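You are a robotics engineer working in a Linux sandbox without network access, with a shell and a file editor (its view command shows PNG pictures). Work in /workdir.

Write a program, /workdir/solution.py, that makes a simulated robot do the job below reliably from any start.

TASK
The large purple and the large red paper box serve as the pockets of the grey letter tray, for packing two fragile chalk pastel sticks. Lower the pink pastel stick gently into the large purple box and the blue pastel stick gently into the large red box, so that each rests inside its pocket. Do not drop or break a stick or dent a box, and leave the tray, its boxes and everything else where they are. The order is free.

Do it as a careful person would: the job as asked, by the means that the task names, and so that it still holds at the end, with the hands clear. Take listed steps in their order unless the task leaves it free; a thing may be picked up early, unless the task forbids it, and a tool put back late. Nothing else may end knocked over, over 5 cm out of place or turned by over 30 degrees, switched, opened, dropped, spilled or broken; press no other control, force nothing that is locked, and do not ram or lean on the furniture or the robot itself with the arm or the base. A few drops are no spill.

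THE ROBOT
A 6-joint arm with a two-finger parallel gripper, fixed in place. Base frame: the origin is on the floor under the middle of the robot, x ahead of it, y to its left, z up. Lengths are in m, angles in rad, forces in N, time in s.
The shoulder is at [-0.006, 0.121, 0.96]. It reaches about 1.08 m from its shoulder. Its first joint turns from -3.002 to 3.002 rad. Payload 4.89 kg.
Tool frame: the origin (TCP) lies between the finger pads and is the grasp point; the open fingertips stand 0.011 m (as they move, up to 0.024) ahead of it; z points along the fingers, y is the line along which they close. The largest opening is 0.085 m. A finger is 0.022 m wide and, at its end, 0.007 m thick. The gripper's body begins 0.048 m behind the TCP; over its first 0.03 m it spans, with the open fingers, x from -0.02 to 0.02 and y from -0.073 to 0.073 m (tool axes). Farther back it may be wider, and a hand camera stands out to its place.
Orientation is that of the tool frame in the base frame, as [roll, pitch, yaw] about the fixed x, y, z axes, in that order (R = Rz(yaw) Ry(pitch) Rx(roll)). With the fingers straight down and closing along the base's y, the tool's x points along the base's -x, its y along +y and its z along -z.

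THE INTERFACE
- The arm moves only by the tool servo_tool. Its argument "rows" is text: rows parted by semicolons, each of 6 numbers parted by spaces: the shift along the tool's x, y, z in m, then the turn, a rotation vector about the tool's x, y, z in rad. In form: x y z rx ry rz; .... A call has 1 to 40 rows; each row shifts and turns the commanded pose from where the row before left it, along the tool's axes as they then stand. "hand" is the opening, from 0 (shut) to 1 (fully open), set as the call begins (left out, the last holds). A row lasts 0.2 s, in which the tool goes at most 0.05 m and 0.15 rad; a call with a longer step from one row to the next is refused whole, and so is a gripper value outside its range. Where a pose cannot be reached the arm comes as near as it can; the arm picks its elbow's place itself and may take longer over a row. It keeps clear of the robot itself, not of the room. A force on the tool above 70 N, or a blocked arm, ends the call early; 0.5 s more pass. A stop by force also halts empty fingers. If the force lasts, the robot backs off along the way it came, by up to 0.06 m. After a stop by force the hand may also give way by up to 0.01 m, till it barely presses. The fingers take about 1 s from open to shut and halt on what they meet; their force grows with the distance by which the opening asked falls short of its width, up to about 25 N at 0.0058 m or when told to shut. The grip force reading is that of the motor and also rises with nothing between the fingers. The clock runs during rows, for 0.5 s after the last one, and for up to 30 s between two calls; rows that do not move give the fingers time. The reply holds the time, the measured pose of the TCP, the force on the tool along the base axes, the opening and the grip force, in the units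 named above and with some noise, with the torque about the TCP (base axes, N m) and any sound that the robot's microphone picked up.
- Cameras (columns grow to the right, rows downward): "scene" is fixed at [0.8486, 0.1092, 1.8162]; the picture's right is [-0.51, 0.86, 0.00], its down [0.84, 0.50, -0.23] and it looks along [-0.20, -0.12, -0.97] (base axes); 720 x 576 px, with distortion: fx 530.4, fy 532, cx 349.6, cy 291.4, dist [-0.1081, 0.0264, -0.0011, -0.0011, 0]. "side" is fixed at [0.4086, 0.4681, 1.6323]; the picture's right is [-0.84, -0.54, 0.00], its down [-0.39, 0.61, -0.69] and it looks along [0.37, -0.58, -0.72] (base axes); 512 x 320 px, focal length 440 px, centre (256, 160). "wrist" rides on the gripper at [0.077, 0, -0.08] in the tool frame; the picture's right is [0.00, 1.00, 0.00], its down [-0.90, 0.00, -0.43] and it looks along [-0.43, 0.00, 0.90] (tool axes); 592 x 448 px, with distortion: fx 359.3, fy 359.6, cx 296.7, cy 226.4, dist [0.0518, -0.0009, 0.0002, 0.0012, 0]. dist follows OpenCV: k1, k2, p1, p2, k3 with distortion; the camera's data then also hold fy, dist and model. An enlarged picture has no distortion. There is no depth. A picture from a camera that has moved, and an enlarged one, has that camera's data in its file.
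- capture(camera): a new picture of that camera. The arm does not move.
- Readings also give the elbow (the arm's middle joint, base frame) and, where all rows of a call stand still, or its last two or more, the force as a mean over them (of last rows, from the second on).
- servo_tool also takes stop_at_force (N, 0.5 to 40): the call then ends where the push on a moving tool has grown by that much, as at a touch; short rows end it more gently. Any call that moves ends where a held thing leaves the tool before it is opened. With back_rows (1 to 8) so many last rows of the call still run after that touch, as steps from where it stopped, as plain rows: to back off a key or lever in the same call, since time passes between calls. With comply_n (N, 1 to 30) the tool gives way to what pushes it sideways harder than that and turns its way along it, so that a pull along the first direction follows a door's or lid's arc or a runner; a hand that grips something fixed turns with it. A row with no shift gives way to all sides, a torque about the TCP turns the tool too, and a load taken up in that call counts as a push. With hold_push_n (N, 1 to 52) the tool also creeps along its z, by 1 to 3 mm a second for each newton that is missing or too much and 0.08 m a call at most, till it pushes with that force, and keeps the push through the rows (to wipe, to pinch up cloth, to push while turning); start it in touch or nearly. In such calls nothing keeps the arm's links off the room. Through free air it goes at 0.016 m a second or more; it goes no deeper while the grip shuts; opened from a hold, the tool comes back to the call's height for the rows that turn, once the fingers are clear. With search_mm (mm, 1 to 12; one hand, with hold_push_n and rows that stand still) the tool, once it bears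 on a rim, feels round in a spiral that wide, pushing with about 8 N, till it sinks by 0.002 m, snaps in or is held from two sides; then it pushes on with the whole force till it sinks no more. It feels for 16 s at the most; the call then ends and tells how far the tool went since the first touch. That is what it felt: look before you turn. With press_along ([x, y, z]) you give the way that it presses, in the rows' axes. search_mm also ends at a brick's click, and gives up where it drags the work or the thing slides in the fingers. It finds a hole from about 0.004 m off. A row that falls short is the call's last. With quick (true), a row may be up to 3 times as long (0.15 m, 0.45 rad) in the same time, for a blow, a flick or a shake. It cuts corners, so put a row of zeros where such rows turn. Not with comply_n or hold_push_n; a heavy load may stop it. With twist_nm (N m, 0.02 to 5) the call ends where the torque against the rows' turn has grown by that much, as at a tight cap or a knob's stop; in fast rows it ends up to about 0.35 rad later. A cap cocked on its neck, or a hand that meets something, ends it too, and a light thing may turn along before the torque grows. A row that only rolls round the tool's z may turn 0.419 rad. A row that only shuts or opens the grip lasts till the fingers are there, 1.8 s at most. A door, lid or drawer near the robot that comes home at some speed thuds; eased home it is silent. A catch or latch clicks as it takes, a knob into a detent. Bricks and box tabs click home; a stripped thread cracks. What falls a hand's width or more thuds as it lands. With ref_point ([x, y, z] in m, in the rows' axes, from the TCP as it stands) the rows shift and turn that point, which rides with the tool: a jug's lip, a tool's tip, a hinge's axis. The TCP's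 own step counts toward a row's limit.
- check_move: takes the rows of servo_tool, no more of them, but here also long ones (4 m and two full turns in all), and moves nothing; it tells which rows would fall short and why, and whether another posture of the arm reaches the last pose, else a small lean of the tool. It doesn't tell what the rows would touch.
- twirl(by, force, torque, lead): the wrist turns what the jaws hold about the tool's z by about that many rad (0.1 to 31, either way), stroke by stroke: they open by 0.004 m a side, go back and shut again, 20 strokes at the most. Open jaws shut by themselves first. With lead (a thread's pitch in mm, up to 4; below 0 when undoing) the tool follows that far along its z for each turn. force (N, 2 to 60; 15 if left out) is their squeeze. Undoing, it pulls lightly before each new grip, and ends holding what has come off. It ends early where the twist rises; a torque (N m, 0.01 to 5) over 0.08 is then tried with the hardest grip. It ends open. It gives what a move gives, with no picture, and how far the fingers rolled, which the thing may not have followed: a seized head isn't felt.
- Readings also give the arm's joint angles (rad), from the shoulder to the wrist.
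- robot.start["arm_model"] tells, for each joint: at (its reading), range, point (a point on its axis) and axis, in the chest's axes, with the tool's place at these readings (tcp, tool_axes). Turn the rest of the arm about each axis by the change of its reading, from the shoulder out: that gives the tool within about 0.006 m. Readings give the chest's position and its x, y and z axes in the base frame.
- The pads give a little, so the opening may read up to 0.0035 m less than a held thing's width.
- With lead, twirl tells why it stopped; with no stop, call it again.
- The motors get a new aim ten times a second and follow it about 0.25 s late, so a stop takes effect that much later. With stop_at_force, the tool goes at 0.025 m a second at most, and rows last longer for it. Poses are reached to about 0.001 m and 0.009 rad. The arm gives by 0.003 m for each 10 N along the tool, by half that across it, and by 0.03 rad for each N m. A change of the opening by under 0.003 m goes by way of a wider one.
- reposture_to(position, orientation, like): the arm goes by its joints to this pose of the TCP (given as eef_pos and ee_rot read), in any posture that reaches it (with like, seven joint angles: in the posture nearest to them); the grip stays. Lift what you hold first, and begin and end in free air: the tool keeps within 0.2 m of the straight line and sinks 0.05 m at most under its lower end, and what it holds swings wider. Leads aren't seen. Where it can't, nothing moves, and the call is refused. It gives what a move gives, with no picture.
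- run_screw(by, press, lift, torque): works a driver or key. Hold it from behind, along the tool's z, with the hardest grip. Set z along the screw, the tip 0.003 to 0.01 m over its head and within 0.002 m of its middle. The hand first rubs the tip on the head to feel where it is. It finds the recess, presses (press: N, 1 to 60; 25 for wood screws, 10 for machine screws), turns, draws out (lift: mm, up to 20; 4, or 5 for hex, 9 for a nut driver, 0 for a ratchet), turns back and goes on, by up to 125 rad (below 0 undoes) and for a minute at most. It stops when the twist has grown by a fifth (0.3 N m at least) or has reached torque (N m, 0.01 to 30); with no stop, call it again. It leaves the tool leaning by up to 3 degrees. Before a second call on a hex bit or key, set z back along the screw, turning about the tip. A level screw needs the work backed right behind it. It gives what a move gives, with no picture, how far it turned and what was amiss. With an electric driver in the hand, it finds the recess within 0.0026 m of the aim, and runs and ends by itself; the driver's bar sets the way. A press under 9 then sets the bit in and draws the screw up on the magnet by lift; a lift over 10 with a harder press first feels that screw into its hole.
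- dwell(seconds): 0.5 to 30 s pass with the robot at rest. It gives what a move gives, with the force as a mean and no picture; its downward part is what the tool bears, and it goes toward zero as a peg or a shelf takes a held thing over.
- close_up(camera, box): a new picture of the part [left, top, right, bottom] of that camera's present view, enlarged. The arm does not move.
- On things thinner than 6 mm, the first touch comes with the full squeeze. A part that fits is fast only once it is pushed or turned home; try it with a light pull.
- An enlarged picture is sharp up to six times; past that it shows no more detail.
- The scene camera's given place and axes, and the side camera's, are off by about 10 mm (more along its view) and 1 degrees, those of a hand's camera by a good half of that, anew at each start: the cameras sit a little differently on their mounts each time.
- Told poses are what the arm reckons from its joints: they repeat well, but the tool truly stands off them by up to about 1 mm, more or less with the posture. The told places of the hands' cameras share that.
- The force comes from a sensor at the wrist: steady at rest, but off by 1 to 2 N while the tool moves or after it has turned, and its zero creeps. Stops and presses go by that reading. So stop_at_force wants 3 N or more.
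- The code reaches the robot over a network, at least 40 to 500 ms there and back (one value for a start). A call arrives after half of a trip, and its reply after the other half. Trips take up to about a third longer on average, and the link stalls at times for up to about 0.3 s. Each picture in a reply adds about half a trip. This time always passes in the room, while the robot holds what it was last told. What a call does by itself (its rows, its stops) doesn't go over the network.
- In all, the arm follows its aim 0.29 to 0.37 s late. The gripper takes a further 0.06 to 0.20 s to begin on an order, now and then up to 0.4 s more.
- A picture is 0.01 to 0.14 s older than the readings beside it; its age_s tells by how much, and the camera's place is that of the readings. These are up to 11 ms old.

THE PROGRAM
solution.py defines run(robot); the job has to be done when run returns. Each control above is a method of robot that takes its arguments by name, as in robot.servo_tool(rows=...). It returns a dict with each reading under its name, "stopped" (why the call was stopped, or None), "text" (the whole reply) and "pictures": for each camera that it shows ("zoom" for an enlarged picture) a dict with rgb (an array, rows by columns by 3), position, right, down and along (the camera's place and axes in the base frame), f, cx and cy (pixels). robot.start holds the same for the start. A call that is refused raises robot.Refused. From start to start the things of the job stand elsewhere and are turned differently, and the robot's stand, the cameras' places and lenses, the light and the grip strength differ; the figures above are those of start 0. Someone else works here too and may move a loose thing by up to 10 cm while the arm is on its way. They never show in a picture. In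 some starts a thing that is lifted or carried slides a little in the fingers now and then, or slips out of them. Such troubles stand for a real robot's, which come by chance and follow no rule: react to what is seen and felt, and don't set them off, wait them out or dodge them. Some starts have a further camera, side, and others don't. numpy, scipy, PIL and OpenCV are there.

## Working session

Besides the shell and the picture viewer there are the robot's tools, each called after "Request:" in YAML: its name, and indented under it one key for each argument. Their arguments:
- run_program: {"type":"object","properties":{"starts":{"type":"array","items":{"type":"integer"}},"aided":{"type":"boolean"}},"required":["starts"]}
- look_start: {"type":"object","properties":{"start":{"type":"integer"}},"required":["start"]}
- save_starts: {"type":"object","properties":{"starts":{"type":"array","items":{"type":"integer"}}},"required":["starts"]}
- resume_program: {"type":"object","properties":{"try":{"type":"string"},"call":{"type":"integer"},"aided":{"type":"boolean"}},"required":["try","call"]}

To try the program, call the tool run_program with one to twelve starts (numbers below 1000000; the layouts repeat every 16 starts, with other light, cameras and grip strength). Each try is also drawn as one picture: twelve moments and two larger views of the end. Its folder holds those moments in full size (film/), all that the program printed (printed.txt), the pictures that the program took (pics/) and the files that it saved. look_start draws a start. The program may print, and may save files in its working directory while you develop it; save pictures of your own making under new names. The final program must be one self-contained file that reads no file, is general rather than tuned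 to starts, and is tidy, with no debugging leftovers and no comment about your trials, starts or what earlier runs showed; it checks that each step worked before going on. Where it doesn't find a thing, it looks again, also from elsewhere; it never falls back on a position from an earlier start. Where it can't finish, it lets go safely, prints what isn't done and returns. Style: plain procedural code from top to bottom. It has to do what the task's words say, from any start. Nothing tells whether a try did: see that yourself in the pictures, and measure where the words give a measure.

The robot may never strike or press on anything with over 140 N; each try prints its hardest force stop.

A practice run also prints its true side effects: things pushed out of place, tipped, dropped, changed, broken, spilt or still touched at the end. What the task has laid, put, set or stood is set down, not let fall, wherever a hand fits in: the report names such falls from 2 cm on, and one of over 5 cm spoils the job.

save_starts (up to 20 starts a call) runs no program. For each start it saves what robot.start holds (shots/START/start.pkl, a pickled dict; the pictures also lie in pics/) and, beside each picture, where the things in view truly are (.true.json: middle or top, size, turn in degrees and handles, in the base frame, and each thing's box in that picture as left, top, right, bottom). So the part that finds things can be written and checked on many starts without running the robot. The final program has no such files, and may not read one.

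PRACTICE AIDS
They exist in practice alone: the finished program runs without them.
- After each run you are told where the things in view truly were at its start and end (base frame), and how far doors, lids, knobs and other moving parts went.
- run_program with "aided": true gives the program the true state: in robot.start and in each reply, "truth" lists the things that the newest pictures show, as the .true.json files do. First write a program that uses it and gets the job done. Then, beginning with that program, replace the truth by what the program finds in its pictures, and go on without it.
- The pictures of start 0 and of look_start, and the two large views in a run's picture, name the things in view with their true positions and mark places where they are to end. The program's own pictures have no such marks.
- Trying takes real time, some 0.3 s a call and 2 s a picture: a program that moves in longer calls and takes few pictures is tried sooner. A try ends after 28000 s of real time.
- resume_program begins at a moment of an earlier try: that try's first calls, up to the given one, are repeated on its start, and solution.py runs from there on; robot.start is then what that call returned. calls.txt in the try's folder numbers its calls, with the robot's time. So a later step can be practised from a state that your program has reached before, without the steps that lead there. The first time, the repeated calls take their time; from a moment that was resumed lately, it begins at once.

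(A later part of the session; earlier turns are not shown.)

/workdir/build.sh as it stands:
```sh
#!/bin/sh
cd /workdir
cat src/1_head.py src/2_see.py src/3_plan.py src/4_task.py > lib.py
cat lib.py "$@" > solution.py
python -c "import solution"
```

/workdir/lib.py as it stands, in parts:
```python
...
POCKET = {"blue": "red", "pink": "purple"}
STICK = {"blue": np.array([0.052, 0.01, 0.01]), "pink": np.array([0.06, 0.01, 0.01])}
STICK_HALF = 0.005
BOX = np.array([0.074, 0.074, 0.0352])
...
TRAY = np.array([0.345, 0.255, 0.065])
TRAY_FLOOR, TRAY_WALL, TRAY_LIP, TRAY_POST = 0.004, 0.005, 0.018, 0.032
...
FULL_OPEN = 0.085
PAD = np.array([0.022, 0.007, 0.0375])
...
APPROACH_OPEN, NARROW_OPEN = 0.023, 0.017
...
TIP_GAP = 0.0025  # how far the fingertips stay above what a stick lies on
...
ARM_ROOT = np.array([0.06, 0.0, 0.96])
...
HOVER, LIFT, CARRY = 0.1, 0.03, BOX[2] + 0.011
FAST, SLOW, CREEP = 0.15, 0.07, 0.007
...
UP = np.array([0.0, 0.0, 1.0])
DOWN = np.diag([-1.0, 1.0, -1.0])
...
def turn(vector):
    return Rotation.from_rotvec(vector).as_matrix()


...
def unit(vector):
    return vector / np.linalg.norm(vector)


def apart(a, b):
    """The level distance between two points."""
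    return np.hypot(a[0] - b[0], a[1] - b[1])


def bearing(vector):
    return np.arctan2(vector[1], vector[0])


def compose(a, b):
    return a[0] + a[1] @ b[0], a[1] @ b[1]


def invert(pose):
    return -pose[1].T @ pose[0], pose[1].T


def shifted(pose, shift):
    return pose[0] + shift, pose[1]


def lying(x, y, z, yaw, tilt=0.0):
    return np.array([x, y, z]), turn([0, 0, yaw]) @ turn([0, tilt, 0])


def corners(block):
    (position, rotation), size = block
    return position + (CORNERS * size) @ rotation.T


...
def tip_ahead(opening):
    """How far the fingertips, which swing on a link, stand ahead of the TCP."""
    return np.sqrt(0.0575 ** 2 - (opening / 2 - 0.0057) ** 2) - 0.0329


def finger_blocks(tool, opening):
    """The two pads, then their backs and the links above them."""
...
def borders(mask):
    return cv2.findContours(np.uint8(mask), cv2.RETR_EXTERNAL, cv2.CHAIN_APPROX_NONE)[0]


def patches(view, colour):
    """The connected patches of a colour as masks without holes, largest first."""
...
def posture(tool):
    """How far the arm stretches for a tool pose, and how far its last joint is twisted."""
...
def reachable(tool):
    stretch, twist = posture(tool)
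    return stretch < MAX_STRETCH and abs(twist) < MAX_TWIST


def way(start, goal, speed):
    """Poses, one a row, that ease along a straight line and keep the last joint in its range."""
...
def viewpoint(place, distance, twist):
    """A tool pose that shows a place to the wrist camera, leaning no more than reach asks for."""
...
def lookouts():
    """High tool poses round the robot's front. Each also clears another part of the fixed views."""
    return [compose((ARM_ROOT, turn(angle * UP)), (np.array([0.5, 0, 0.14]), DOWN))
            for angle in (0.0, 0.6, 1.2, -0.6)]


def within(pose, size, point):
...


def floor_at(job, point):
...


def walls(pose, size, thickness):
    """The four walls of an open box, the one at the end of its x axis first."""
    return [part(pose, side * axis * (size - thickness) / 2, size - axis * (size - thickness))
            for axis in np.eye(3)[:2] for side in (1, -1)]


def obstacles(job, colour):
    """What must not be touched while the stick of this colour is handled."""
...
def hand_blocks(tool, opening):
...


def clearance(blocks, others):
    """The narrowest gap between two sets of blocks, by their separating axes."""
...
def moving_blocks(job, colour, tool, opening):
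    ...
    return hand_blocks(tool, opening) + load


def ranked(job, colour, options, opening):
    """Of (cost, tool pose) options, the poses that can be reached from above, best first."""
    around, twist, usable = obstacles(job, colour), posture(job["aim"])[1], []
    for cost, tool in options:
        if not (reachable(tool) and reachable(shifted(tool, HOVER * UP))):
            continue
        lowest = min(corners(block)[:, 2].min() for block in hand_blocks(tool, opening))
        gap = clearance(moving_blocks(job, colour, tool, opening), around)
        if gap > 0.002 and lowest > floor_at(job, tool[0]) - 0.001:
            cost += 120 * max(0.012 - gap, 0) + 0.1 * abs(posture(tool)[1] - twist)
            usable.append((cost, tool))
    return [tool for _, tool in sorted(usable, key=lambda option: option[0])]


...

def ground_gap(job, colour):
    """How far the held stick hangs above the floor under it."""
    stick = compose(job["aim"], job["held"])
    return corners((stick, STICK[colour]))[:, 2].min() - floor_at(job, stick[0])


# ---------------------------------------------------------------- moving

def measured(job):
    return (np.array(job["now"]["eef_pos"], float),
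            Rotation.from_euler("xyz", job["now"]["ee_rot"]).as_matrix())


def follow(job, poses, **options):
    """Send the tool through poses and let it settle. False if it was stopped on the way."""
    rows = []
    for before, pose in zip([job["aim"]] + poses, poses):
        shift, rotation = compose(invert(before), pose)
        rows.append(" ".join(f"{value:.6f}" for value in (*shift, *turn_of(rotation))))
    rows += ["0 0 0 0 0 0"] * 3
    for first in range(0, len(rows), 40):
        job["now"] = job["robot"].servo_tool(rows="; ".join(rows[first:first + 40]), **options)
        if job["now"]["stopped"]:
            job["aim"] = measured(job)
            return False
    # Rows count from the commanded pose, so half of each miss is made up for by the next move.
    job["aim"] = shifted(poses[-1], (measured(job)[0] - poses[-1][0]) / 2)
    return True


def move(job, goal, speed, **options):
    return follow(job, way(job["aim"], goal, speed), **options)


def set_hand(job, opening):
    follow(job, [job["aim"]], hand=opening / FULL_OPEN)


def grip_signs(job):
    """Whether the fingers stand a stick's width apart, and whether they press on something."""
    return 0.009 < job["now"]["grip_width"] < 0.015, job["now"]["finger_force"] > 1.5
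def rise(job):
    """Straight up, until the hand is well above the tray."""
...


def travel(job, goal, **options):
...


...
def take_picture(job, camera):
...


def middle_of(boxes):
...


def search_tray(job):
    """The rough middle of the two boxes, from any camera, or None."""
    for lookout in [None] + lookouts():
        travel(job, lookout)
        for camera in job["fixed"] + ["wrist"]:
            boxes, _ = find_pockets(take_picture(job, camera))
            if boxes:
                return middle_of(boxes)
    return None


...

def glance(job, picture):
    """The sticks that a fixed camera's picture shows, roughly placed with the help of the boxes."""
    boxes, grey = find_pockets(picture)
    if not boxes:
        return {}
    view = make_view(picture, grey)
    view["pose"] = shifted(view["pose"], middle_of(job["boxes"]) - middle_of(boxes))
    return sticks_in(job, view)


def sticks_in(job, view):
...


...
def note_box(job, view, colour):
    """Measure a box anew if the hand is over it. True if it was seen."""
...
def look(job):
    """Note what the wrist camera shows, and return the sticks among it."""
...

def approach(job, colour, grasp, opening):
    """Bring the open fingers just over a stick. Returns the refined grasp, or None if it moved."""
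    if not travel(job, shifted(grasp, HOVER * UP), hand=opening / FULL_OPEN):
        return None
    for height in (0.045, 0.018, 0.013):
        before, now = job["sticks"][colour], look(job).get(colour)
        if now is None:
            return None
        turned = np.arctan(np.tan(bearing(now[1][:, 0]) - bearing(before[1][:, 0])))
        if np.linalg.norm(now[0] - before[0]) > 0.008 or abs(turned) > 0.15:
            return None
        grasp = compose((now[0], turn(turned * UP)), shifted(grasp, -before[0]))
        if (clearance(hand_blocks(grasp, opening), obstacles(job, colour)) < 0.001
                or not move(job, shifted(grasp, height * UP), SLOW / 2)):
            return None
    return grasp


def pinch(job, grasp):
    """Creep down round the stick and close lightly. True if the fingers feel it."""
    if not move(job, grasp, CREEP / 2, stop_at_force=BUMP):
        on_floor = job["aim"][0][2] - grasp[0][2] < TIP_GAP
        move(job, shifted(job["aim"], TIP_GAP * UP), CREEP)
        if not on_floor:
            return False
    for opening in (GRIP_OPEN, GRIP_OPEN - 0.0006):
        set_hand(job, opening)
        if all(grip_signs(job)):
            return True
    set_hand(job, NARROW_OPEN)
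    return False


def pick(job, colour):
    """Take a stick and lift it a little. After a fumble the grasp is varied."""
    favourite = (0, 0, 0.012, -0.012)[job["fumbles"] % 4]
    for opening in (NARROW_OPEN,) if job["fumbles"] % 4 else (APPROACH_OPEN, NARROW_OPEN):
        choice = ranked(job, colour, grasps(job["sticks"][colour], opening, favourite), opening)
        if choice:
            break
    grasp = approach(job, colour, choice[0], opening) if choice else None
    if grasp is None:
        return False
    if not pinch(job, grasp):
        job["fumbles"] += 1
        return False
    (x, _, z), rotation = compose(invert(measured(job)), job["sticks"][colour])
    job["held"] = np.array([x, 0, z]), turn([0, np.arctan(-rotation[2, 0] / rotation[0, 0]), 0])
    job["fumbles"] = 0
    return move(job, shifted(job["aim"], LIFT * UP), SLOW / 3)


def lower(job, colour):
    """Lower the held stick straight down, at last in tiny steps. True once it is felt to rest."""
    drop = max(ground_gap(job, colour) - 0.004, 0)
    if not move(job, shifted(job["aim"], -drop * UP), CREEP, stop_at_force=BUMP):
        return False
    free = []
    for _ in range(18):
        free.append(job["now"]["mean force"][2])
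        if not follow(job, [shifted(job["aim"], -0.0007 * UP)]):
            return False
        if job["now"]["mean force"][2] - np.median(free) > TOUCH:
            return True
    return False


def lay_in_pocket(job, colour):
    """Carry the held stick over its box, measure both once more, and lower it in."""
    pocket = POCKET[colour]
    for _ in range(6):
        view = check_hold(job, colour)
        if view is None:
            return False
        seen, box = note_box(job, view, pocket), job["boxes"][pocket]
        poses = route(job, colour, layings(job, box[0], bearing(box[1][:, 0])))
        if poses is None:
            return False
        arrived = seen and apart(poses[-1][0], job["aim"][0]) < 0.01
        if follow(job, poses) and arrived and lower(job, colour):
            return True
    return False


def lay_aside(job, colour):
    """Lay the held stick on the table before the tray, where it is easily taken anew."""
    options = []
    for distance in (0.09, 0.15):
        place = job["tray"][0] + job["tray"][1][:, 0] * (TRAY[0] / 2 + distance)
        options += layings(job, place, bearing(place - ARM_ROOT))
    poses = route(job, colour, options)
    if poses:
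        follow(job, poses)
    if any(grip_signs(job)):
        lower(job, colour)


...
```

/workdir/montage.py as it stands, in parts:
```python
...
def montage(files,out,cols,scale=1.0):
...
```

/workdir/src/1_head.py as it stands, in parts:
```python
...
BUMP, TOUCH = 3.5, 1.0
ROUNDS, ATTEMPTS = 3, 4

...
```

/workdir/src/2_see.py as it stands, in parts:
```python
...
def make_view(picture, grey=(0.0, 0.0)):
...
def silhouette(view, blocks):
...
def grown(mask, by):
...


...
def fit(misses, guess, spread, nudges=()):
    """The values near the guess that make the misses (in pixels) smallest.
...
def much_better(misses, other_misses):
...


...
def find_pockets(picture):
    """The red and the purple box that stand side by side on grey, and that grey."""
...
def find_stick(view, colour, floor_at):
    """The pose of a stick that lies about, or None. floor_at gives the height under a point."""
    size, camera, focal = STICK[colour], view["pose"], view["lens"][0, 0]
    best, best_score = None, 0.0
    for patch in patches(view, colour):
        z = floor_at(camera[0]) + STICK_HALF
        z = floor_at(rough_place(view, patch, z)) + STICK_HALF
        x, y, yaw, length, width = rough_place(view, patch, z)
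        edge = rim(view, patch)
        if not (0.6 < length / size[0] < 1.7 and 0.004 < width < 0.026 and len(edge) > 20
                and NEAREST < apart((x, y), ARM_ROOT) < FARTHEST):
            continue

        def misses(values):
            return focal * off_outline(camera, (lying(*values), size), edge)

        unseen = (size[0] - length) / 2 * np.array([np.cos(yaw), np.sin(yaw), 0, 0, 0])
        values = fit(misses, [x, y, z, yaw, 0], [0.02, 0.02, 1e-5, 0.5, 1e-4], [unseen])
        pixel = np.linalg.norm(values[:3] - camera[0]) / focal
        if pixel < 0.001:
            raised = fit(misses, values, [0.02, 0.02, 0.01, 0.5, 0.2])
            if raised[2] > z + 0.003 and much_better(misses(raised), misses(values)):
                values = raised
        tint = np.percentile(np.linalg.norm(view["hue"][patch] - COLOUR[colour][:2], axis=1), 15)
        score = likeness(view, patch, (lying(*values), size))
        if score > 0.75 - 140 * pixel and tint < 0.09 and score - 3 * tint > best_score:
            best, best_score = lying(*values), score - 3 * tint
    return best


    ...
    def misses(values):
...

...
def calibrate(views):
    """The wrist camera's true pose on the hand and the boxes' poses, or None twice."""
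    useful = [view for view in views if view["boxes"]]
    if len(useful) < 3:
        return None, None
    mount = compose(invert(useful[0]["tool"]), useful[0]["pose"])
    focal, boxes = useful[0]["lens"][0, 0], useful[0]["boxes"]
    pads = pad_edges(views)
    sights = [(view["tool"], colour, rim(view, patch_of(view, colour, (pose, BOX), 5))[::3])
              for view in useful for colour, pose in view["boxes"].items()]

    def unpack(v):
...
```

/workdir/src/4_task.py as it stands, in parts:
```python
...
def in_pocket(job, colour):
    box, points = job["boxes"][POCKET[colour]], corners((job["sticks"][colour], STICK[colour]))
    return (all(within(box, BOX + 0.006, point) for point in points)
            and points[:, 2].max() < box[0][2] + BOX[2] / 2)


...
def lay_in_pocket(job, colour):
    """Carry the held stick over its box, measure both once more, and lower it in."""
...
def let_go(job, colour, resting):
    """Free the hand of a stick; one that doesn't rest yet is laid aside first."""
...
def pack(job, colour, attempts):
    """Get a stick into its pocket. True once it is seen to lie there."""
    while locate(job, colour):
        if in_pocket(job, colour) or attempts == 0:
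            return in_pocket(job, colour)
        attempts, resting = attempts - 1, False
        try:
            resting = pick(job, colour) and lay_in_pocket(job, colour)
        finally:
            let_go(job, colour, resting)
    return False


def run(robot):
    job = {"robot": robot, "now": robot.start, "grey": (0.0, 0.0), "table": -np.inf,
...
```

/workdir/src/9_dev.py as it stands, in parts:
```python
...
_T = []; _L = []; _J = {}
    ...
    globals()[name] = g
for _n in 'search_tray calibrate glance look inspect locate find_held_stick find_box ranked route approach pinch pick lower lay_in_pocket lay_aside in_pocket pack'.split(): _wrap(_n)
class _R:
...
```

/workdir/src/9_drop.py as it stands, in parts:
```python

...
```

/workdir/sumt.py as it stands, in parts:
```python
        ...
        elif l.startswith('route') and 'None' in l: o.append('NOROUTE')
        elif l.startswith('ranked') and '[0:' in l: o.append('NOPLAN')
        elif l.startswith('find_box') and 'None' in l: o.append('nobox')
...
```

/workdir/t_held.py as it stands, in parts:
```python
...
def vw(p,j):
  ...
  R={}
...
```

View /workdir/view/shw.png

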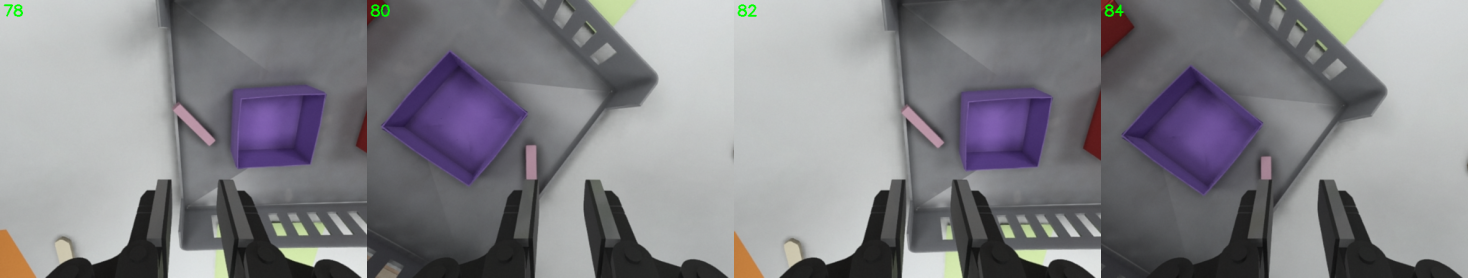

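```bash
cd /workdir && python - <<'E'
s=open('src/2_see.py').read()
old=s[s.index("        if pixel < 0.001:"):s.index("        tint = np.percentile")]
s=s.replace(old,'''        if pixel < 0.001:  # near enough to tell whether it is propped up on something
            nearer = values + np.append(0.012 * unit(camera[0] - values[:3]), [0, 0])
            propped = fit(misses, nearer, [0.02, 0.02, 0.015, 0.5, 0.5], [[0, 0, 0, 0, 0.6]])
            if propped[2] > z + 0.003 and much_better(misses(propped), misses(values)):
                values = propped
''')
open('src/2_see.py','w').write(s)

s=open('src/3_plan.py').read()
i=s.index('def ranked(');j=s.index('# ---------------------------------------------------------------- moving')
s=s[:i]+'''def ground_gap(job, colour):
    """How far the held stick hangs above the floor under it."""
    stick = compose(job["aim"], job["held"])
    return corners((stick, STICK[colour]))[:, 2].min() - floor_at(job, stick[0])


def ranked(job, colour, options):
    """Of (cost, tool pose, opening) options, those that can be reached from above, best first."""
    around, twist, usable = obstacles(job, colour), posture(job["aim"])[1], []
    for cost, tool, opening in options:
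        if not (reachable(tool) and reachable(shifted(tool, HOVER * UP))):
            continue
        blocks = moving_blocks(job, colour, tool, opening)
        lowest = min(corners(block)[:, 2].min() for block in blocks)
        gap = clearance(blocks, around)
        if gap > 0.002 and lowest > floor_at(job, tool[0]) - 0.001:
            cost += 120 * max(0.012 - gap, 0) + 0.1 * abs(posture(tool)[1] - twist)
            usable.append((cost, tool, opening))
    return sorted(usable, key=lambda option: option[0])


def grasps(stick, favourite):
    """The options for pinching a stick; favourite is the place along it that costs least."""
    options = []
    for flip, roll, pitch, along, opening in itertools.product(
            (0, np.pi), np.linspace(-0.24, 0.24, 5), np.linspace(-0.7, 0.7, 15),
            np.linspace(-0.02, 0.02, 5), (APPROACH_OPEN, NARROW_OPEN)):
        corner = PAD[0] / 2 * abs(np.sin(pitch)) + (opening / 2 + PAD[1]) * abs(np.sin(roll))
        tips = compose((stick[0], stick[1] @ turn(flip * UP) @ DOWN @ turn([roll, 0, 0])),
                       ([along, 0, STICK_HALF - TIP_GAP - corner], turn([0, pitch, 0])))
        cost = (2 * abs(pitch) + 8 * abs(roll) + 40 * abs(along * np.cos(flip) - favourite)
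                + 30 * (APPROACH_OPEN - opening))
        options.append((cost, shifted(tips, -tip_ahead(opening) * tips[1][:, 2]), opening))
    return options


def layings(job, place, yaw):
    """The options for laying the held stick flat at a place."""
    middle = np.array([place[0], place[1], floor_at(job, place) + STICK_HALF])
    options = []
    for eighth, along, tilt in itertools.product(range(8), np.linspace(-0.012, 0.012, 7),
                                                 (0, -0.06, 0.06)):
        stick = compose((middle, turn((yaw + eighth * np.pi / 4) * UP) @ DOWN),
                        ([along, 0, -0.03 * abs(tilt)], turn([0, tilt, 0])))
        options.append((20 * abs(along) + 15 * abs(tilt),
                        compose(stick, invert(job["held"])), NARROW_OPEN))
    return options


def waypoints(job, colour, start, goal):
    """The places to pass: the tray's open end, and beside the other stick's box, not over it."""
    tray, places = job["tray"], [start[:2], goal[:2]]
    if within(tray, TRAY, start) != within(tray, TRAY, goal):
        places.insert(1, before_tray(job, 0.03)[:2])
    wrong = next(box[0][:2] for name, box in job["boxes"].items() if name != POCKET[colour])
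    beside = min((wrong + side * 0.08 * tray[1][:2, 1] for side in (-1, 1)),
                 key=lambda place: apart(place, tray[0]) + 0.1 * apart(place, ARM_ROOT))
    for index, (a, b) in enumerate(zip(places, places[1:])):
        distances = [apart(place, wrong) for place in np.linspace(a, b, 30)]
        if min(distances) < 0.045 < min(distances[0], distances[-1]):
            places.insert(index + 1, beside)
            break
    return places[1:]


def route(job, colour, options):
    """A low and clear way for the held stick to above the best of the options, or None."""
    around, start = obstacles(job, colour), job["aim"]
    for _, goal, _ in ranked(job, colour, options)[:12]:
        height = goal[0][2] + CARRY
        there = apart(start[0], goal[0]) < 0.02
        lift = height - start[0][2] if there else max(LIFT - ground_gap(job, colour), 0)
        stops = [shifted(start, lift * UP)]
        stops += [(np.append(place, height), goal[1])
                  for place in waypoints(job, colour, start[0], goal[0])]
        for extra in np.arange(0, 0.055, 0.01):
            raised = [shifted(stop, max(stops[0][0][2] + extra - stop[0][2], 0) * UP)
                      for stop in stops]
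            poses = [pose for a, b in zip(raised, raised[1:]) for pose in way(a, b, SLOW)]
            if all(reachable(pose)
                   and clearance(moving_blocks(job, colour, pose, 2 * STICK_HALF), around) > 0.008
                   for pose in poses):
                return way(start, raised[0], SLOW / 2) + poses
    return None


'''+s[j:]
s=s.replace('''def walls(''','''def before_tray(job, distance):
    """A place on the tray's middle line, beyond its open end."""
    return job["tray"][0] + job["tray"][1][:, 0] * (TRAY[0] / 2 + distance)


def walls(''')
open('src/3_plan.py','w').write(s)

s=open('src/4_task.py').read()
i=s.index('def search_tray(');j=s.index('def glance(')
s=s[:i]+'''def search_boxes(job):
    """The rough poses of the two boxes, from any camera, or None."""
    for lookout in [job["aim"]] + lookouts():
        travel(job, lookout, hand=1.0)
        for camera in job["fixed"] + ["wrist"]:
            boxes, _ = find_pockets(take_picture(job, camera))
            if boxes:
                return boxes
    return None


def survey_view(job):
    picture = take_picture(job, "wrist")
    boxes, grey = find_pockets(picture)
    if boxes:
        job["grey"] = grey
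    view = dict(make_view(picture, job["grey"]), tool=measured(job), boxes=boxes)
    view["hidden"] = grown(silhouette(view, finger_blocks(view["tool"], FULL_OPEN)), 35)
    return view


def place_tray(job):
    """Place table and tray by the boxes, which stand in a row about the tray's middle.

    If one box has been shifted since the row was first seen, the other one counts.
    """
    shifts = [job["boxes"][colour][0] - pose[0] for colour, pose in job["row"].items()]
    if apart(*shifts) > 0.02:
        shifts = [min(shifts, key=lambda shift: np.hypot(*shift[:2]))] * 2
    row = {colour: shifted(job["row"][colour], shift) for colour, shift in zip(job["row"], shifts)}
    job["row"], job["table"] = row, middle_of(job["boxes"])[2] - BOX[2] / 2 - TRAY_FLOOR
    job["tray"] = lying(*middle_of(row)[:2], job["table"] + TRAY[2] / 2,
                        bearing(row["purple"][0] - row["red"][0]))


def survey(job):
    """Find the boxes and calibrate the wrist camera on them. True if that worked."""
    rise(job)
    rough = search_boxes(job)
    if rough is None:
        return False
    job.setdefault("row", rough)
    views = [dict(survey_view(job), boxes=None)]  # from afar it only serves to show the pads
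    for distance, twist in ((0.22, 0), (0.15, 0.9), (0.15, -0.9), (0.2, -0.3), (0.16, 1.0),
                            (0.2, -1.0), (0.27, 0.3), (0.22, 1.3), (0.22, -1.3)):
        travel(job, viewpoint(middle_of(rough), distance, twist))
        views.append(survey_view(job))
        rough = views[-1]["boxes"] or rough
        mount, boxes = calibrate(views)
        if boxes:
            job["mount"], job["boxes"] = mount, boxes
            place_tray(job)
            return True
    return False


'''+s[j:]
i=s.index('def approach(');j=s.index('def pinch(')
s=s[:i]+'''def approach(job, colour, grasp, opening):
    """Bring the open fingers just over a stick. Returns the refined grasp, or None if it moved."""
    if not travel(job, shifted(grasp, HOVER * UP), hand=opening / FULL_OPEN):
        return None
    for height in (0.045, 0.018):
        if not move(job, shifted(grasp, height * UP), SLOW / 2):
            return None
        before, now = job["sticks"][colour], look(job).get(colour)
        if now is None:
            return None
        turned = np.arctan(np.tan(bearing(now[1][:, 0]) - bearing(before[1][:, 0])))
        if np.linalg.norm(now[0] - before[0]) > 0.008 or abs(turned) > 0.15:
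            return None
        grasp = compose((now[0], turn(turned * UP)), shifted(grasp, -before[0]))
        if clearance(hand_blocks(grasp, opening), obstacles(job, colour)) < 0.0005:
            return None
    return grasp if move(job, shifted(grasp, 0.013 * UP), SLOW / 2) else None


'''+s[j:]
i=s.index('def pick(');j=s.index('    if not pinch(job, grasp)')
s=s[:i]+'''def pick(job, colour):
    """Take a stick and lift it a little. After a fumble it is taken elsewhere along its length."""
    favourite = (0, 0.01, -0.01, 0.02, -0.02)[job["fumbles"] % 5]
    choice = ranked(job, colour, grasps(job["sticks"][colour], favourite))
    grasp = approach(job, colour, *choice[0][1:]) if choice else None
    if grasp is None:
        return False
'''+s[j:]
s=s.replace('''    for distance in (0.09, 0.15):
        place = job["tray"][0] + job["tray"][1][:, 0] * (TRAY[0] / 2 + distance)
''','''    for place in (before_tray(job, 0.09), before_tray(job, 0.15)):
''')
open('src/4_task.py','w').write(s)
s=open('src/2_see.py').read()
s=s.replace('''    useful = [view for view in views if view["boxes"]]
''','''    useful = [view for view in views if view["boxes"]][-3:]
''')
open('src/2_see.py','w').write(s)
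E
./build.sh; cat > t_truth.py <<'E'
import pickle,glob,re,sys
from lib import *
from t_held import vw
from multiprocessing import Pool
np.set_printoptions(precision=1,suppress=True,linewidth=200)
def one(d):
    T={}
    for l in open(d+'/trace.txt'):
        m=re.match(r'  #(\d+) cap wrist',l)
        if m: T[int(m[1])]={c:(np.array(eval(p)),float(y),float(t)) for c,p,y,t in re.findall(r'(pink|blue) (\[.*?\]) y(\S+) t(\S+)',l)}
    R=[];seen=set()
    for n,c,p,j in pickle.load(open(d+'/log.pkl','rb')):
        if c!='wrist' or not j.get('mount') or j['held'] or j['now']['grip_width']>0.05: continue
        key=tuple(np.round(j['now']['eef_pos'],2))
        if key in seen: continue
        seen.add(key)
        S=sticks_in(j,vw(p,j))
        for col,(pos,y,t) in T[n].items():
            near=apart(pos,j['now']['eef_pos'])<0.05
            if col not in S:
                if near: print(d[5:],n,col,'none',t)
                continue
            s=S[col];e=(s[0]-pos)*1e3;a=np.degrees(np.arctan(np.tan(bearing(s[1][:,0])-np.radians(y))));tt=abs(np.degrees(np.arcsin(s[1][2,0])))
            if np.linalg.norm(e)>(4 if near else 15) or (near and (abs(a)>6 or abs(tt-min(t%90,90-t%90))>12)): print(d[5:],n,col,near,e,round(a),round(tt),t)
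            if near: R.append([*e,a])
    return R
R=sum(Pool(2).map(one,sorted(sum([glob.glob(a) for a in sys.argv[1:]],[]))),[]);print(len(R),np.percentile(np.abs(R),[50,90,100],axis=0))
E
time python t_truth.py 'runs/014*'
```

```text
014_start17 80 pink none 11.0
014_start17 84 pink none 11.0
014_start18 35 blue True [ 3.1  2.7 -0.2] 0 0 0.0
014_start16 54 pink True [ 3.1  1.7 -2.2] 1 0 11.0
014_start16 56 pink True [ 4.3  2.3 -2.2] 1 0 11.0
014_start16 90 pink True [ 4.6 -0.   0.8] 0 0 0.0
014_start27 57 blue True [  7.9   2.5 -15.3] 13 0 43.0
014_start27 59 blue True [ 0.2 -4.1 -6.4] 1 26 43.0
014_start27 171 blue True [  7.1   2.1 -15. ] 11 0 43.0
014_start27 181 blue True [  2.9  -9.9 -15. ] 5 0 43.0
014_start27 183 blue True [  7.5  -4.1 -15. ] 21 0 43.0
014_start31 29 blue none 90.0
148 [[ 0.7  0.6  0.6  0.3]
 [ 2.9  1.8  1.6  2.5]
 [ 7.9  9.9 15.3 21.4]]
real	0m11.132s
user	0m20.434s
sys	0m0.745s
```

```bash
cd /workdir && cat > shp.py <<'E'
import sys,pickle
from lib import *
from t_held import vw
from montage import montage
ims=[]
for a in sys.argv[1:]:
    d,n0,col=a.split(':')
    for n,c,p,j in pickle.load(open('runs/'+d+'/log.pkl','rb')):
        if n!=int(n0): continue
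        v=vw(p,j);im=np.uint8(v['rgb'])[...,::-1].copy()
        for q in patches(v,col): cv2.drawContours(im,borders(q),-1,(0,255,0),1)
        s=sticks_in(j,v).get(col)
        if s: cv2.drawContours(im,borders(silhouette(v,[(s,STICK[col])])),-1,(0,255,255),1)
        ims.append(im[60:360,150:450])
montage(ims,'view/shw.png',4,1.2)
E
python shp.py 014_start27:57:blue 014_start27:59:blue 014_start31:29:blue 014_start16:90:pink
```

```text
(no output)
```

View /workdir/view/shw.png

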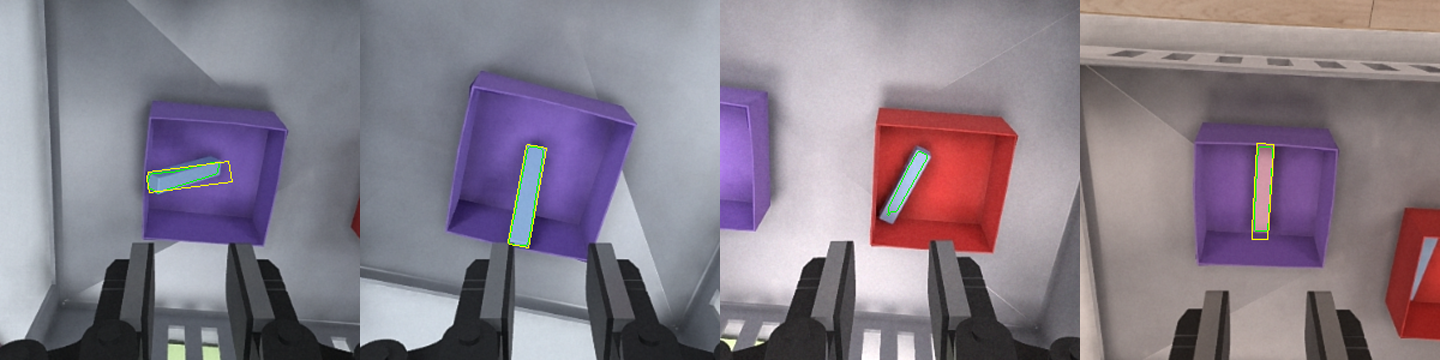

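```bash
cd /workdir && python - <<'E'
s=open('src/4_task.py').read()
s=s.replace('''    choice = ranked(job, colour, grasps(job["sticks"][colour], favourite))
    grasp = approach(job, colour, *choice[0][1:]) if choice else None
''','''    for _ in range(3):  # plan again if the stick is seen to lie elsewhere
        stick = job["sticks"][colour]
        choice = ranked(job, colour, grasps(stick, favourite))
        grasp = approach(job, colour, *choice[0][1:]) if choice else None
        if grasp or apart(job["sticks"][colour][0], stick[0]) < 0.003:
            break
''')
s=s.replace('''        attempts, resting = attempts - 1, False
        try:
            resting = pick(job, colour) and lay_in_pocket(job, colour)
        finally:
            let_go(job, colour, resting)
''','''        attempts, resting = attempts - 1, False
        try:
            taken = pick(job, colour)
            resting = taken and lay_in_pocket(job, colour)
        finally:
            let_go(job, colour, resting)
        if taken and not resting:
            survey(job)  # the box may no longer be where it was
''')
s=s.replace('BOX + 0.006','BOX + 0.01')
open('src/4_task.py','w').write(s)
E
sed -i 's/^ROUNDS, ATTEMPTS = 3, 4$/ROUNDS, ATTEMPTS = 2, 5/' src/1_head.py; sed -i 's/search_tray/search_boxes/' src/9_dev.py
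./build.sh src/9_dev.py src/9_drop.py
```

```text
(no output)
```

Request:
run_program:
  starts: [32,33,34,37,39,43,44,47,49,55]
  aided: true

```text
start 32: the program ran to its end; ended at 294 s after 131 calls; force stops 0; side effects: none; picture: runs/015_start32/film.png
truly, at the start (base frame, m): pink pastel stick middle [0.785, -0.14, 0.755], turned 0.0 degrees; purple large paper box middle [0.89, 0.03, 0.772], turned -90.0 degrees; blue pastel stick middle [0.809, -0.399, 0.755], turned 142.0 degrees; red large paper box middle [0.89, 0.17, 0.772], turned -90.0 degrees; letter tray middle [0.89, 0.1, 0.782], turned 0.0 degrees
truly, at the end (base frame, m): pink pastel stick middle [0.892, 0.032, 0.76], turned 45.0 degrees; purple large paper box middle [0.89, 0.03, 0.772], turned -90.0 degrees; blue pastel stick middle [0.889, 0.17, 0.76], turned 180.0 degrees; red large paper box middle [0.89, 0.17, 0.772], turned -90.0 degrees; letter tray middle [0.89, 0.1, 0.782], turned 0.0 degrees
Done: the blue stick lies in the red box.
Done: the pink stick lies in the purple box.

start 33: the program ran to its end; ended at 1084 s after 431 calls; force stops 0; side effects: none; picture: runs/015_start33/film.png
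truly, at the start (base frame, m): pink pastel stick middle [0.889, -0.241, 0.755], turned -121.0 degrees; purple large paper box middle [0.94, 0.03, 0.772], turned -90.0 degrees; blue pastel stick middle [0.959, -0.154, 0.755], turned 37.0 degrees; red large paper box middle [0.94, 0.17, 0.772], turned -90.0 degrees
truly, at the end (base frame, m): pink pastel stick middle [0.941, -0.163, 0.755], turned -100.0 degrees; purple large paper box middle [0.999, 0.002, 0.772], turned -91.0 degrees; blue pastel stick middle [0.94, 0.17, 0.76], turned 135.0 degrees; red large paper box middle [0.94, 0.17, 0.772], turned -90.0 degrees
Done: the blue stick lies in the red box.
Not done: the pink stick was not seen to lie in the purple box.

start 34: the program ran to its end; ended at 274 s after 126 calls; force stops 0; side effects: none; picture: runs/015_start34/film.png
truly, at the start (base frame, m): pink pastel stick middle [0.835, -0.38, 0.755], turned -63.0 degrees; purple large paper box middle [0.84, -0.02, 0.772], turned -90.0 degrees; blue pastel stick middle [0.852, -0.449, 0.755], turned 166.0 degrees; red large paper box middle [0.84, 0.12, 0.772], turned -90.0 degrees
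truly, at the end (base frame, m): pink pastel stick middle [0.839, -0.02, 0.76], turned -45.0 degrees; purple large paper box middle [0.84, -0.02, 0.772], turned -90.0 degrees; blue pastel stick middle [0.84, 0.119, 0.76], turned -135.0 degrees; red large paper box middle [0.84, 0.12, 0.772], turned -90.0 degrees
Done: the blue stick lies in the red box.
Done: the pink stick lies in the purple box.

start 37: the program ran to its end; ended at 250 s after 117 calls; force stops 0; side effects: none; picture: runs/015_start37/film.png
truly, at the start (base frame, m): pink pastel stick middle [0.929, -0.249, 0.755], turned 150.0 degrees; purple large paper box middle [0.89, 0.03, 0.772], turned -90.0 degrees; blue pastel stick middle [0.815, -0.154, 0.755], turned 141.0 degrees; red large paper box middle [0.89, 0.17, 0.772], turned -90.0 degrees
truly, at the end (base frame, m): pink pastel stick middle [0.898, 0.017, 0.76], turned 151.0 degrees; purple large paper box middle [0.891, 0.03, 0.772], turned -89.0 degrees; blue pastel stick middle [0.88, 0.148, 0.76], turned 179.0 degrees; red large paper box middle [0.889, 0.17, 0.772], turned -91.0 degrees
Done: the blue stick lies in the red box.
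Done: the pink stick lies in the purple box.

start 39: the program ran to its end; ended at 287 s after 127 calls; force stops 0; side effects: none; picture: runs/015_start39/film.png
truly, at the start (base frame, m): pink pastel stick middle [0.86, -0.244, 0.755], turned -58.0 degrees; purple large paper box middle [0.94, -0.02, 0.772], turned -90.0 degrees; blue pastel stick middle [0.851, -0.313, 0.755], turned 88.0 degrees; red large paper box middle [0.94, 0.12, 0.772], turned -90.0 degrees
truly, at the end (base frame, m): pink pastel stick middle [0.94, -0.016, 0.76], turned -46.0 degrees; purple large paper box middle [0.941, -0.016, 0.772], turned -91.0 degrees; blue pastel stick middle [0.939, 0.12, 0.76], turned 135.0 degrees; red large paper box middle [0.94, 0.12, 0.772], turned -90.0 degrees
Done: the blue stick lies in the red box.
Done: the pink stick lies in the purple box.

start 43: the program ran to its end; ended at 307 s after 130 calls; force stops 0; side effects: none; picture: runs/015_start43/film.png
truly, at the start (base frame, m): pink pastel stick middle [1.014, -0.066, 0.755], turned -151.0 degrees; purple large paper box middle [0.84, 0.08, 0.772], turned -90.0 degrees; blue pastel stick middle [0.831, -0.152, 0.755], turned -127.0 degrees; red large paper box middle [0.84, 0.22, 0.772], turned -90.0 degrees
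truly, at the end (base frame, m): pink pastel stick middle [0.84, 0.079, 0.76], turned -135.0 degrees; purple large paper box middle [0.84, 0.08, 0.772], turned -90.0 degrees; blue pastel stick middle [0.84, 0.216, 0.76], turned -90.0 degrees; red large paper box middle [0.84, 0.22, 0.772], turned -90.0 degrees
Done: the blue stick lies in the red box.
Done: the pink stick lies in the purple box.

start 44: the program ran to its end; ended at 299 s after 129 calls; force stops 0; side effects: none; picture: runs/015_start44/film.png
truly, at the start (base frame, m): pink pastel stick middle [0.92, -0.297, 0.755], turned 10.0 degrees; purple large paper box middle [0.89, 0.03, 0.772], turned -90.0 degrees; blue pastel stick middle [0.798, -0.339, 0.755], turned -30.0 degrees; red large paper box middle [0.89, 0.17, 0.772], turned -90.0 degrees
truly, at the end (base frame, m): pink pastel stick middle [0.89, 0.03, 0.76], turned 45.0 degrees; purple large paper box middle [0.89, 0.03, 0.772], turned -90.0 degrees; blue pastel stick middle [0.864, -0.058, 0.759], turned 0.0 degrees; red large paper box middle [0.89, 0.17, 0.772], turned -90.0 degrees
Not done: the blue stick was not seen to lie in the red box.
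Done: the pink stick lies in the purple box.

start 47: the program ran to its end; ended at 284 s after 134 calls; force stops 0; side effects: none; picture: runs/015_start47/film.png
truly, at the start (base frame, m): pink pastel stick middle [0.819, -0.298, 0.755], turned -45.0 degrees; purple large paper box middle [0.94, -0.02, 0.772], turned -90.0 degrees; blue pastel stick middle [0.93, -0.307, 0.755], turned 121.0 degrees; red large paper box middle [0.94, 0.12, 0.772], turned -90.0 degrees; letter tray middle [0.94, 0.05, 0.782], turned 0.0 degrees
truly, at the end (base frame, m): pink pastel stick middle [0.94, -0.017, 0.76], turned -46.0 degrees; purple large paper box middle [0.942, -0.018, 0.772], turned -91.0 degrees; blue pastel stick middle [0.94, 0.124, 0.76], turned -90.0 degrees; red large paper box middle [0.94, 0.12, 0.772], turned -90.0 degrees; letter tray middle [0.94, 0.05, 0.782], turned 0.0 degrees
Done: the blue stick lies in the red box.
Done: the pink stick lies in the purple box.

start 49: the program ran to its end; ended at 368 s after 159 calls; force stops 0; side effects: none; picture: runs/015_start49/film.png
truly, at the start (base frame, m): pink pastel stick middle [0.889, -0.241, 0.755], turned -121.0 degrees; purple large paper box middle [0.94, 0.03, 0.772], turned -90.0 degrees; blue pastel stick middle [0.959, -0.154, 0.755], turned 37.0 degrees; red large paper box middle [0.94, 0.17, 0.772], turned -90.0 degrees
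truly, at the end (base frame, m): pink pastel stick middle [0.939, 0.03, 0.76], turned -135.0 degrees; purple large paper box middle [0.94, 0.03, 0.772], turned -90.0 degrees; blue pastel stick middle [0.941, 0.174, 0.76], turned 90.0 degrees; red large paper box middle [0.94, 0.17, 0.772], turned -90.0 degrees
Done: the blue stick lies in the red box.
Done: the pink stick lies in the purple box.

start 55: the program ran to its end; ended at 268 s after 126 calls; force stops 0; side effects: none; picture: runs/015_start55/film.png
truly, at the start (base frame, m): pink pastel stick middle [0.86, -0.244, 0.755], turned -58.0 degrees; purple large paper box middle [0.94, -0.02, 0.772], turned -90.0 degrees; blue pastel stick middle [0.851, -0.313, 0.755], turned 88.0 degrees; red large paper box middle [0.94, 0.12, 0.772], turned -90.0 degrees
truly, at the end (base frame, m): pink pastel stick middle [0.94, -0.018, 0.76], turned -90.0 degrees; purple large paper box middle [0.94, -0.02, 0.772], turned -90.0 degrees; blue pastel stick middle [0.94, 0.12, 0.76], turned 135.0 degrees; red large paper box middle [0.94, 0.12, 0.772], turned -90.0 degrees
Done: the blue stick lies in the red box.
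Done: the pink stick lies in the purple box.
```

```bash
cd /workdir && ./build.sh; python sumt.py 'runs/015*' | sed -E 's/ h\([^)]*\)//g' | cut -c1-400
```

```text
015_start32 c c C | blue f5.9 INJECT blue 0.282 c c C miss | blue f16.0 low z28.8 F2.43 | pink f15.7 INJECT pink 0.136 c c C | pink f15.2 low z27.8 F2.01
015_start33 c c C | blue f14.5 INJECT blue 0.192 c c C miss | blue f6.3 low z29.8 F2.22 | pink f6.0 NOPLAN NOROUTE low z22.7 F2.69 ASIDE c c C | pink f3.4 NOPLAN NOROUTE low z22.5 F1.39 ASIDE c c C | pink f14.3 NOPLAN NOROUTE low z22.8 F1.51 ASIDE c c C | pink f5.9 NOPLAN NOROUTE low z23.4 F1.71 ASIDE c c C | pink f14.2 NOPLAN NOROUTE low z23.4 F1.75 ASIDE c c C c c C | pink f13.9 NOPLAN NOROUTE l
015_start34 c c C | blue f12.3 INJECT blue 0.148 c c C | blue f5.7 low z28.9 F1.99 | pink f12.5 INJECT pink 0.141 c c C | pink f12.4 low z26.3 F2.46
015_start37 c c C | blue f17.8 INJECT blue 0.026 c c C NOTSEEN | pink f17.7 INJECT pink 0.016 c c C c c C
015_start39 c c C | blue f6.1 INJECT blue 0.213 c c C | blue f13.3 low z27.0 F2.32 | pink f12.9 INJECT pink 0.059 c c C | pink f13.1 low z28.2 F1.55
015_start43 c c C | blue f21.2 INJECT blue 0.108 c c C | blue f8.7 low z26.4 F0.71 | pink f8.7 INJECT pink 0.068 c c C | pink f8.0 low z26.8 F2.32
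015_start44 c c C | blue f22.4 INJECT blue 0.230 c c C NOPLAN NOPLAN NOPLAN NOPLAN | pink f7.2 INJECT pink 0.138 c c C | pink f6.5 low z27.3 F2.1 c c C NOPLAN NOPLAN NOPLAN NOPLAN NOPLAN
015_start47 c c C miss | blue f17.4 INJECT blue 0.184 c c C | blue f17.0 low z31.1 F1.91 | pink f16.9 INJECT pink 0.054 c c C | pink f8.0 low z29.2 F1.19
015_start49 c c C | blue f9.3 INJECT blue 0.265 c c C | blue f19.7 low z28.0 F1.91 | pink f19.8 INJECT pink 0.098 c c C | pink f14.7 NOPLAN NOROUTE low z26.1 F2.0 ASIDE c c C | pink f19.7 low z27.0 F2.06
015_start55 c c C | blue f2.8 INJECT blue 0.091 c c C nobox nobox | blue f4.7 low z27.6 F1.02 | pink f4.4 INJECT pink 0.079 c c C | pink f5.9 low z25.6 F1.9
```

```bash
cd /workdir && python - <<'E'
s=open('src/3_plan.py').read()
s=s.replace('''def waypoints(''','''def pocket_layings(job, colour):
    box = job["boxes"][POCKET[colour]]
    return layings(job, box[0], bearing(box[1][:, 0]))


def as_held(tool, stick):
    """A stick's pose in the tool frame once the pads have closed on it."""
    (x, _, z), rotation = compose(invert(tool), stick)
    return np.array([x, 0, z]), turn([0, np.arctan(-rotation[2, 0] / rotation[0, 0]), 0])


def choose_grasp(job, colour):
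    """The best grasp and its opening, if possible one that also suits the pocket, or None."""
    stick, favourite = job["sticks"][colour], (0, 0.01, -0.01, 0.02, -0.02)[job["fumbles"] % 5]
    choice = [option[1:] for option in ranked(job, colour, grasps(stick, favourite))]
    for grasp, opening in choice[:100]:
        holding = dict(job, held=as_held(grasp, stick))
        if ranked(holding, colour, pocket_layings(holding, colour)):
            return grasp, opening
    return choice[0] if choice else None


def waypoints(''')
open('src/3_plan.py','w').write(s)
s=open('src/4_task.py').read()
i=s.index('def pick(');j=s.index('def lower(')
s=s[:i]+'''def pick(job, colour):
    """Take a stick and lift it a little. After a fumble it is taken elsewhere along its length."""
    for _ in range(3):  # plan again if the stick is seen to lie elsewhere
        planned_for, choice = job["sticks"][colour], choose_grasp(job, colour)
        grasp = approach(job, colour, *choice) if choice else None
        if grasp or apart(job["sticks"][colour][0], planned_for[0]) < 0.003:
            break
    if grasp is None:
        return False
    if not pinch(job, grasp):
        job["fumbles"] += 1
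        return False
    job["held"], job["fumbles"] = as_held(measured(job), job["sticks"][colour]), 0
    return move(job, shifted(job["aim"], LIFT * UP), SLOW / 3)


'''+s[j:]
s=s.replace('''    pocket = POCKET[colour]
    for _ in range(6):''','''    for _ in range(6):''')
s=s.replace('''        seen, box = note_box(job, view, pocket), job["boxes"][pocket]
        poses = route(job, colour, layings(job, box[0], bearing(box[1][:, 0])))
''','''        seen = note_box(job, view, POCKET[colour])
        poses = route(job, colour, pocket_layings(job, colour))
''')
open('src/4_task.py','w').write(s)
E
sed -i 's/ ranked route/ choose_grasp route/' src/9_dev.py; sed -i "s/elif l.startswith('ranked') and '\[0:' in l/elif l.startswith('choose_grasp') and 'None' in l/" sumt.py
./build.sh
cat > moves.py <<'E'
import re,glob,json
from lib import *
def layout(i):
    T={t['name'].split()[0]:t for t in json.load(open(f'shots/{i%16}/pics/000_scene.true.json'))['things'][:4]}
    P={c:lying(*t['centre'],np.radians(t['yaw'])) for c,t in T.items()}
    job=dict(boxes={c:P[c] for c in('red','purple')},sticks={c:P[c] for c in STICK},held=None,fumbles=0);job['row']=dict(job['boxes']);place_tray(job);job['table']=.75
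    return job
if __name__=='__main__':
  for f in sorted(glob.glob('runs/0[1-9]*/trace.txt')):
    job=layout(int(re.search(r'start(\d+)',f)[1]));last={};done=set()
    for l in open(f):
        if l.startswith('look'):
            for c,x,y,a in re.findall(r'(pink|blue):<(\S+) (\S+) \S+ y(\S+)',l): last[c]=lying(float(x)/1e3,float(y)/1e3,.755,np.radians(float(a)))
        m=re.match(r'pick (\w+) -> True',l)
        if m and m[1] not in done:
            c=m[1];done.add(c);o=job['sticks'][c]
            if apart(last[c][0],o[0])>.01: print(f[5:-10],c,np.round((last[c][0]-o[0])[:2]*1e3),'r %.3f->%.3f gap %.3f'%(apart(o[0],ARM_ROOT),apart(last[c][0],ARM_ROOT),clearance([(last[c],STICK[c])],obstacles(job,c))))
E
python moves.py
cat > t_mc.py <<'E'
from moves import *
from multiprocessing import Pool
import time
def one(k):
    rng=np.random.default_rng(k);job=layout(k%16);c=['pink','blue'][k//16%2];o=job['sticks'][c]
    while 1:
        a=rng.uniform(0,6.283);s=shifted(o,rng.uniform(.05,.1)*np.array([np.cos(a),np.sin(a),0]))
        loc=compose(invert(job['tray']),s)[0];g=clearance([(s,STICK[c])],obstacles(job,c))
        if g>.01 and not within(job['tray'],TRAY,s[0]) and loc[1]>-.12: break
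    job['sticks'][c]=s;job['aim']=viewpoint(s[0],.17,0);r=apart(s[0],ARM_ROOT)
    tag='L%d %s r%.3f gap%.3f rel%.0f'%(k%16,c,r,g,np.degrees(np.arctan(np.tan(bearing(s[1][:,0])-bearing(s[0]-ARM_ROOT)))))
    if job['aim'] is None: return 'noview',tag
    t=time.time();ch=choose_grasp(job,c);t=time.time()-t
    if not ch: return 'nograsp',tag
    job['held']=as_held(ch[0],s);job['aim']=shifted(ch[0],LIFT*UP)
    tag+=' p%.2f r%.2f %.1fs'%(ch[0][1][2,0],ch[0][1][2,1],t)
    p=route(job,c,pocket_layings(job,c))
    if p: return ('ok' if max(compose(q,job['held'])[0][2] for q in p)<.812 else 'high')+('roll' if abs(ch[0][1][2,1])>.01 else ''),tag
    p=route(job,c,sum([layings(job,q,bearing(q-ARM_ROOT)) for q in(before_tray(job,.09),before_tray(job,.15))],[]))
    return 'aside' if p else 'stuck',tag
R=Pool(2).map(one,range(320))
import collections;print(collections.Counter(a for a,b in R))
for a,b in sorted(R):
    if a not in('ok','okroll'): print(a,b)
E
time python t_mc.py
```

```text
011_start106 blue [ -6. -98.] r 0.780->0.803 gap 0.134
012_start104 pink [-9. 62.] r 0.860->0.891 gap 0.091
012_start105 blue [ 44. -38.] r 0.854->0.907 gap 0.042
012_start109 pink [ 70. -52.] r 0.689->0.773 gap 0.041
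012_start110 blue [50. 66.] r 0.854->0.933 gap 0.091
013_start115 blue [ 41. -38.] r 0.742->0.792 gap 0.025
013_start3302 blue [-63. -69.] r 0.731->0.639 gap 0.116
014_start27 blue [ 82. -26.] r 0.786->0.871 gap 0.092
014_start28 pink [31. 79.] r 0.910->0.918 gap 0.138
015_start47 blue [ 60. -11.] r 0.923->0.982 gap 0.126
Counter({'ok': 302, 'high': 10, 'okroll': 4, 'highroll': 2, 'nograsp': 1, 'aside': 1})
aside L15 blue r1.011 gap0.141 rel-40 p-0.56 r0.00 0.5s
high L11 pink r0.903 gap0.029 rel33 p-0.39 r0.00 0.9s
high L11 pink r0.988 gap0.052 rel30 p-0.39 r0.00 0.6s
high L11 pink r1.006 gap0.070 rel30 p-0.48 r0.00 0.4s
high L11 pink r1.024 gap0.088 rel30 p-0.56 r0.00 1.4s
high L14 pink r0.830 gap0.034 rel-67 p0.30 r0.00 1.0s
high L14 pink r0.844 gap0.047 rel-67 p0.20 r0.00 1.1s
high L14 pink r0.894 gap0.065 rel-59 p0.00 r0.00 0.8s
high L3 pink r0.865 gap0.083 rel55 p0.00 r0.00 1.0s
high L8 pink r0.850 gap0.052 rel-53 p0.00 r0.00 0.9s
high L8 pink r0.880 gap0.084 rel-55 p0.00 r0.00 0.8s
highroll L11 pink r0.967 gap0.031 rel30 p-0.39 r0.12 0.7s
highroll L14 pink r0.826 gap0.029 rel-67 p0.29 r-0.12 1.1s
nograsp L3 blue r0.711 gap0.010 rel19
real	2m40.883s
user	5m1.171s
sys	0m0.156s
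```

```bash
cd /workdir && cat > src/9_lean.py <<'E'

import os as _os
_rng = np.random.default_rng(int.from_bytes(_os.urandom(4), 'little'))
_grasps = grasps; _pick = pick; _want = {}; _cur = {}
for _c in POCKET: _want[_c] = (_rng.choice([0.4, 0.5, 0.6, 0.7]), _rng.choice([0, 0.12, 0.24]))
def pick(job, colour):
    _cur['c'] = colour; r = _pick(job, colour)
    if r and colour in _want: _T.append('INJECT pitch %.2f roll %.2f' % (np.arcsin(job['aim'][1][2, 0]), np.arcsin(job['aim'][1][2, 1]))); del _want[colour]
    return r
def grasps(stick, fav):
    o = _grasps(stick, fav)
    if _cur['c'] not in _want: return o
    p, r = _want[_cur['c']]
    return [(c + 40 * abs(abs(np.arcsin(t[1][2, 0])) - p) + 60 * abs(abs(t[1][2, 1]) - r), t, w) for c, t, w in o]
E
./build.sh src/9_dev.py src/9_lean.py
```

```text
(no output)
```

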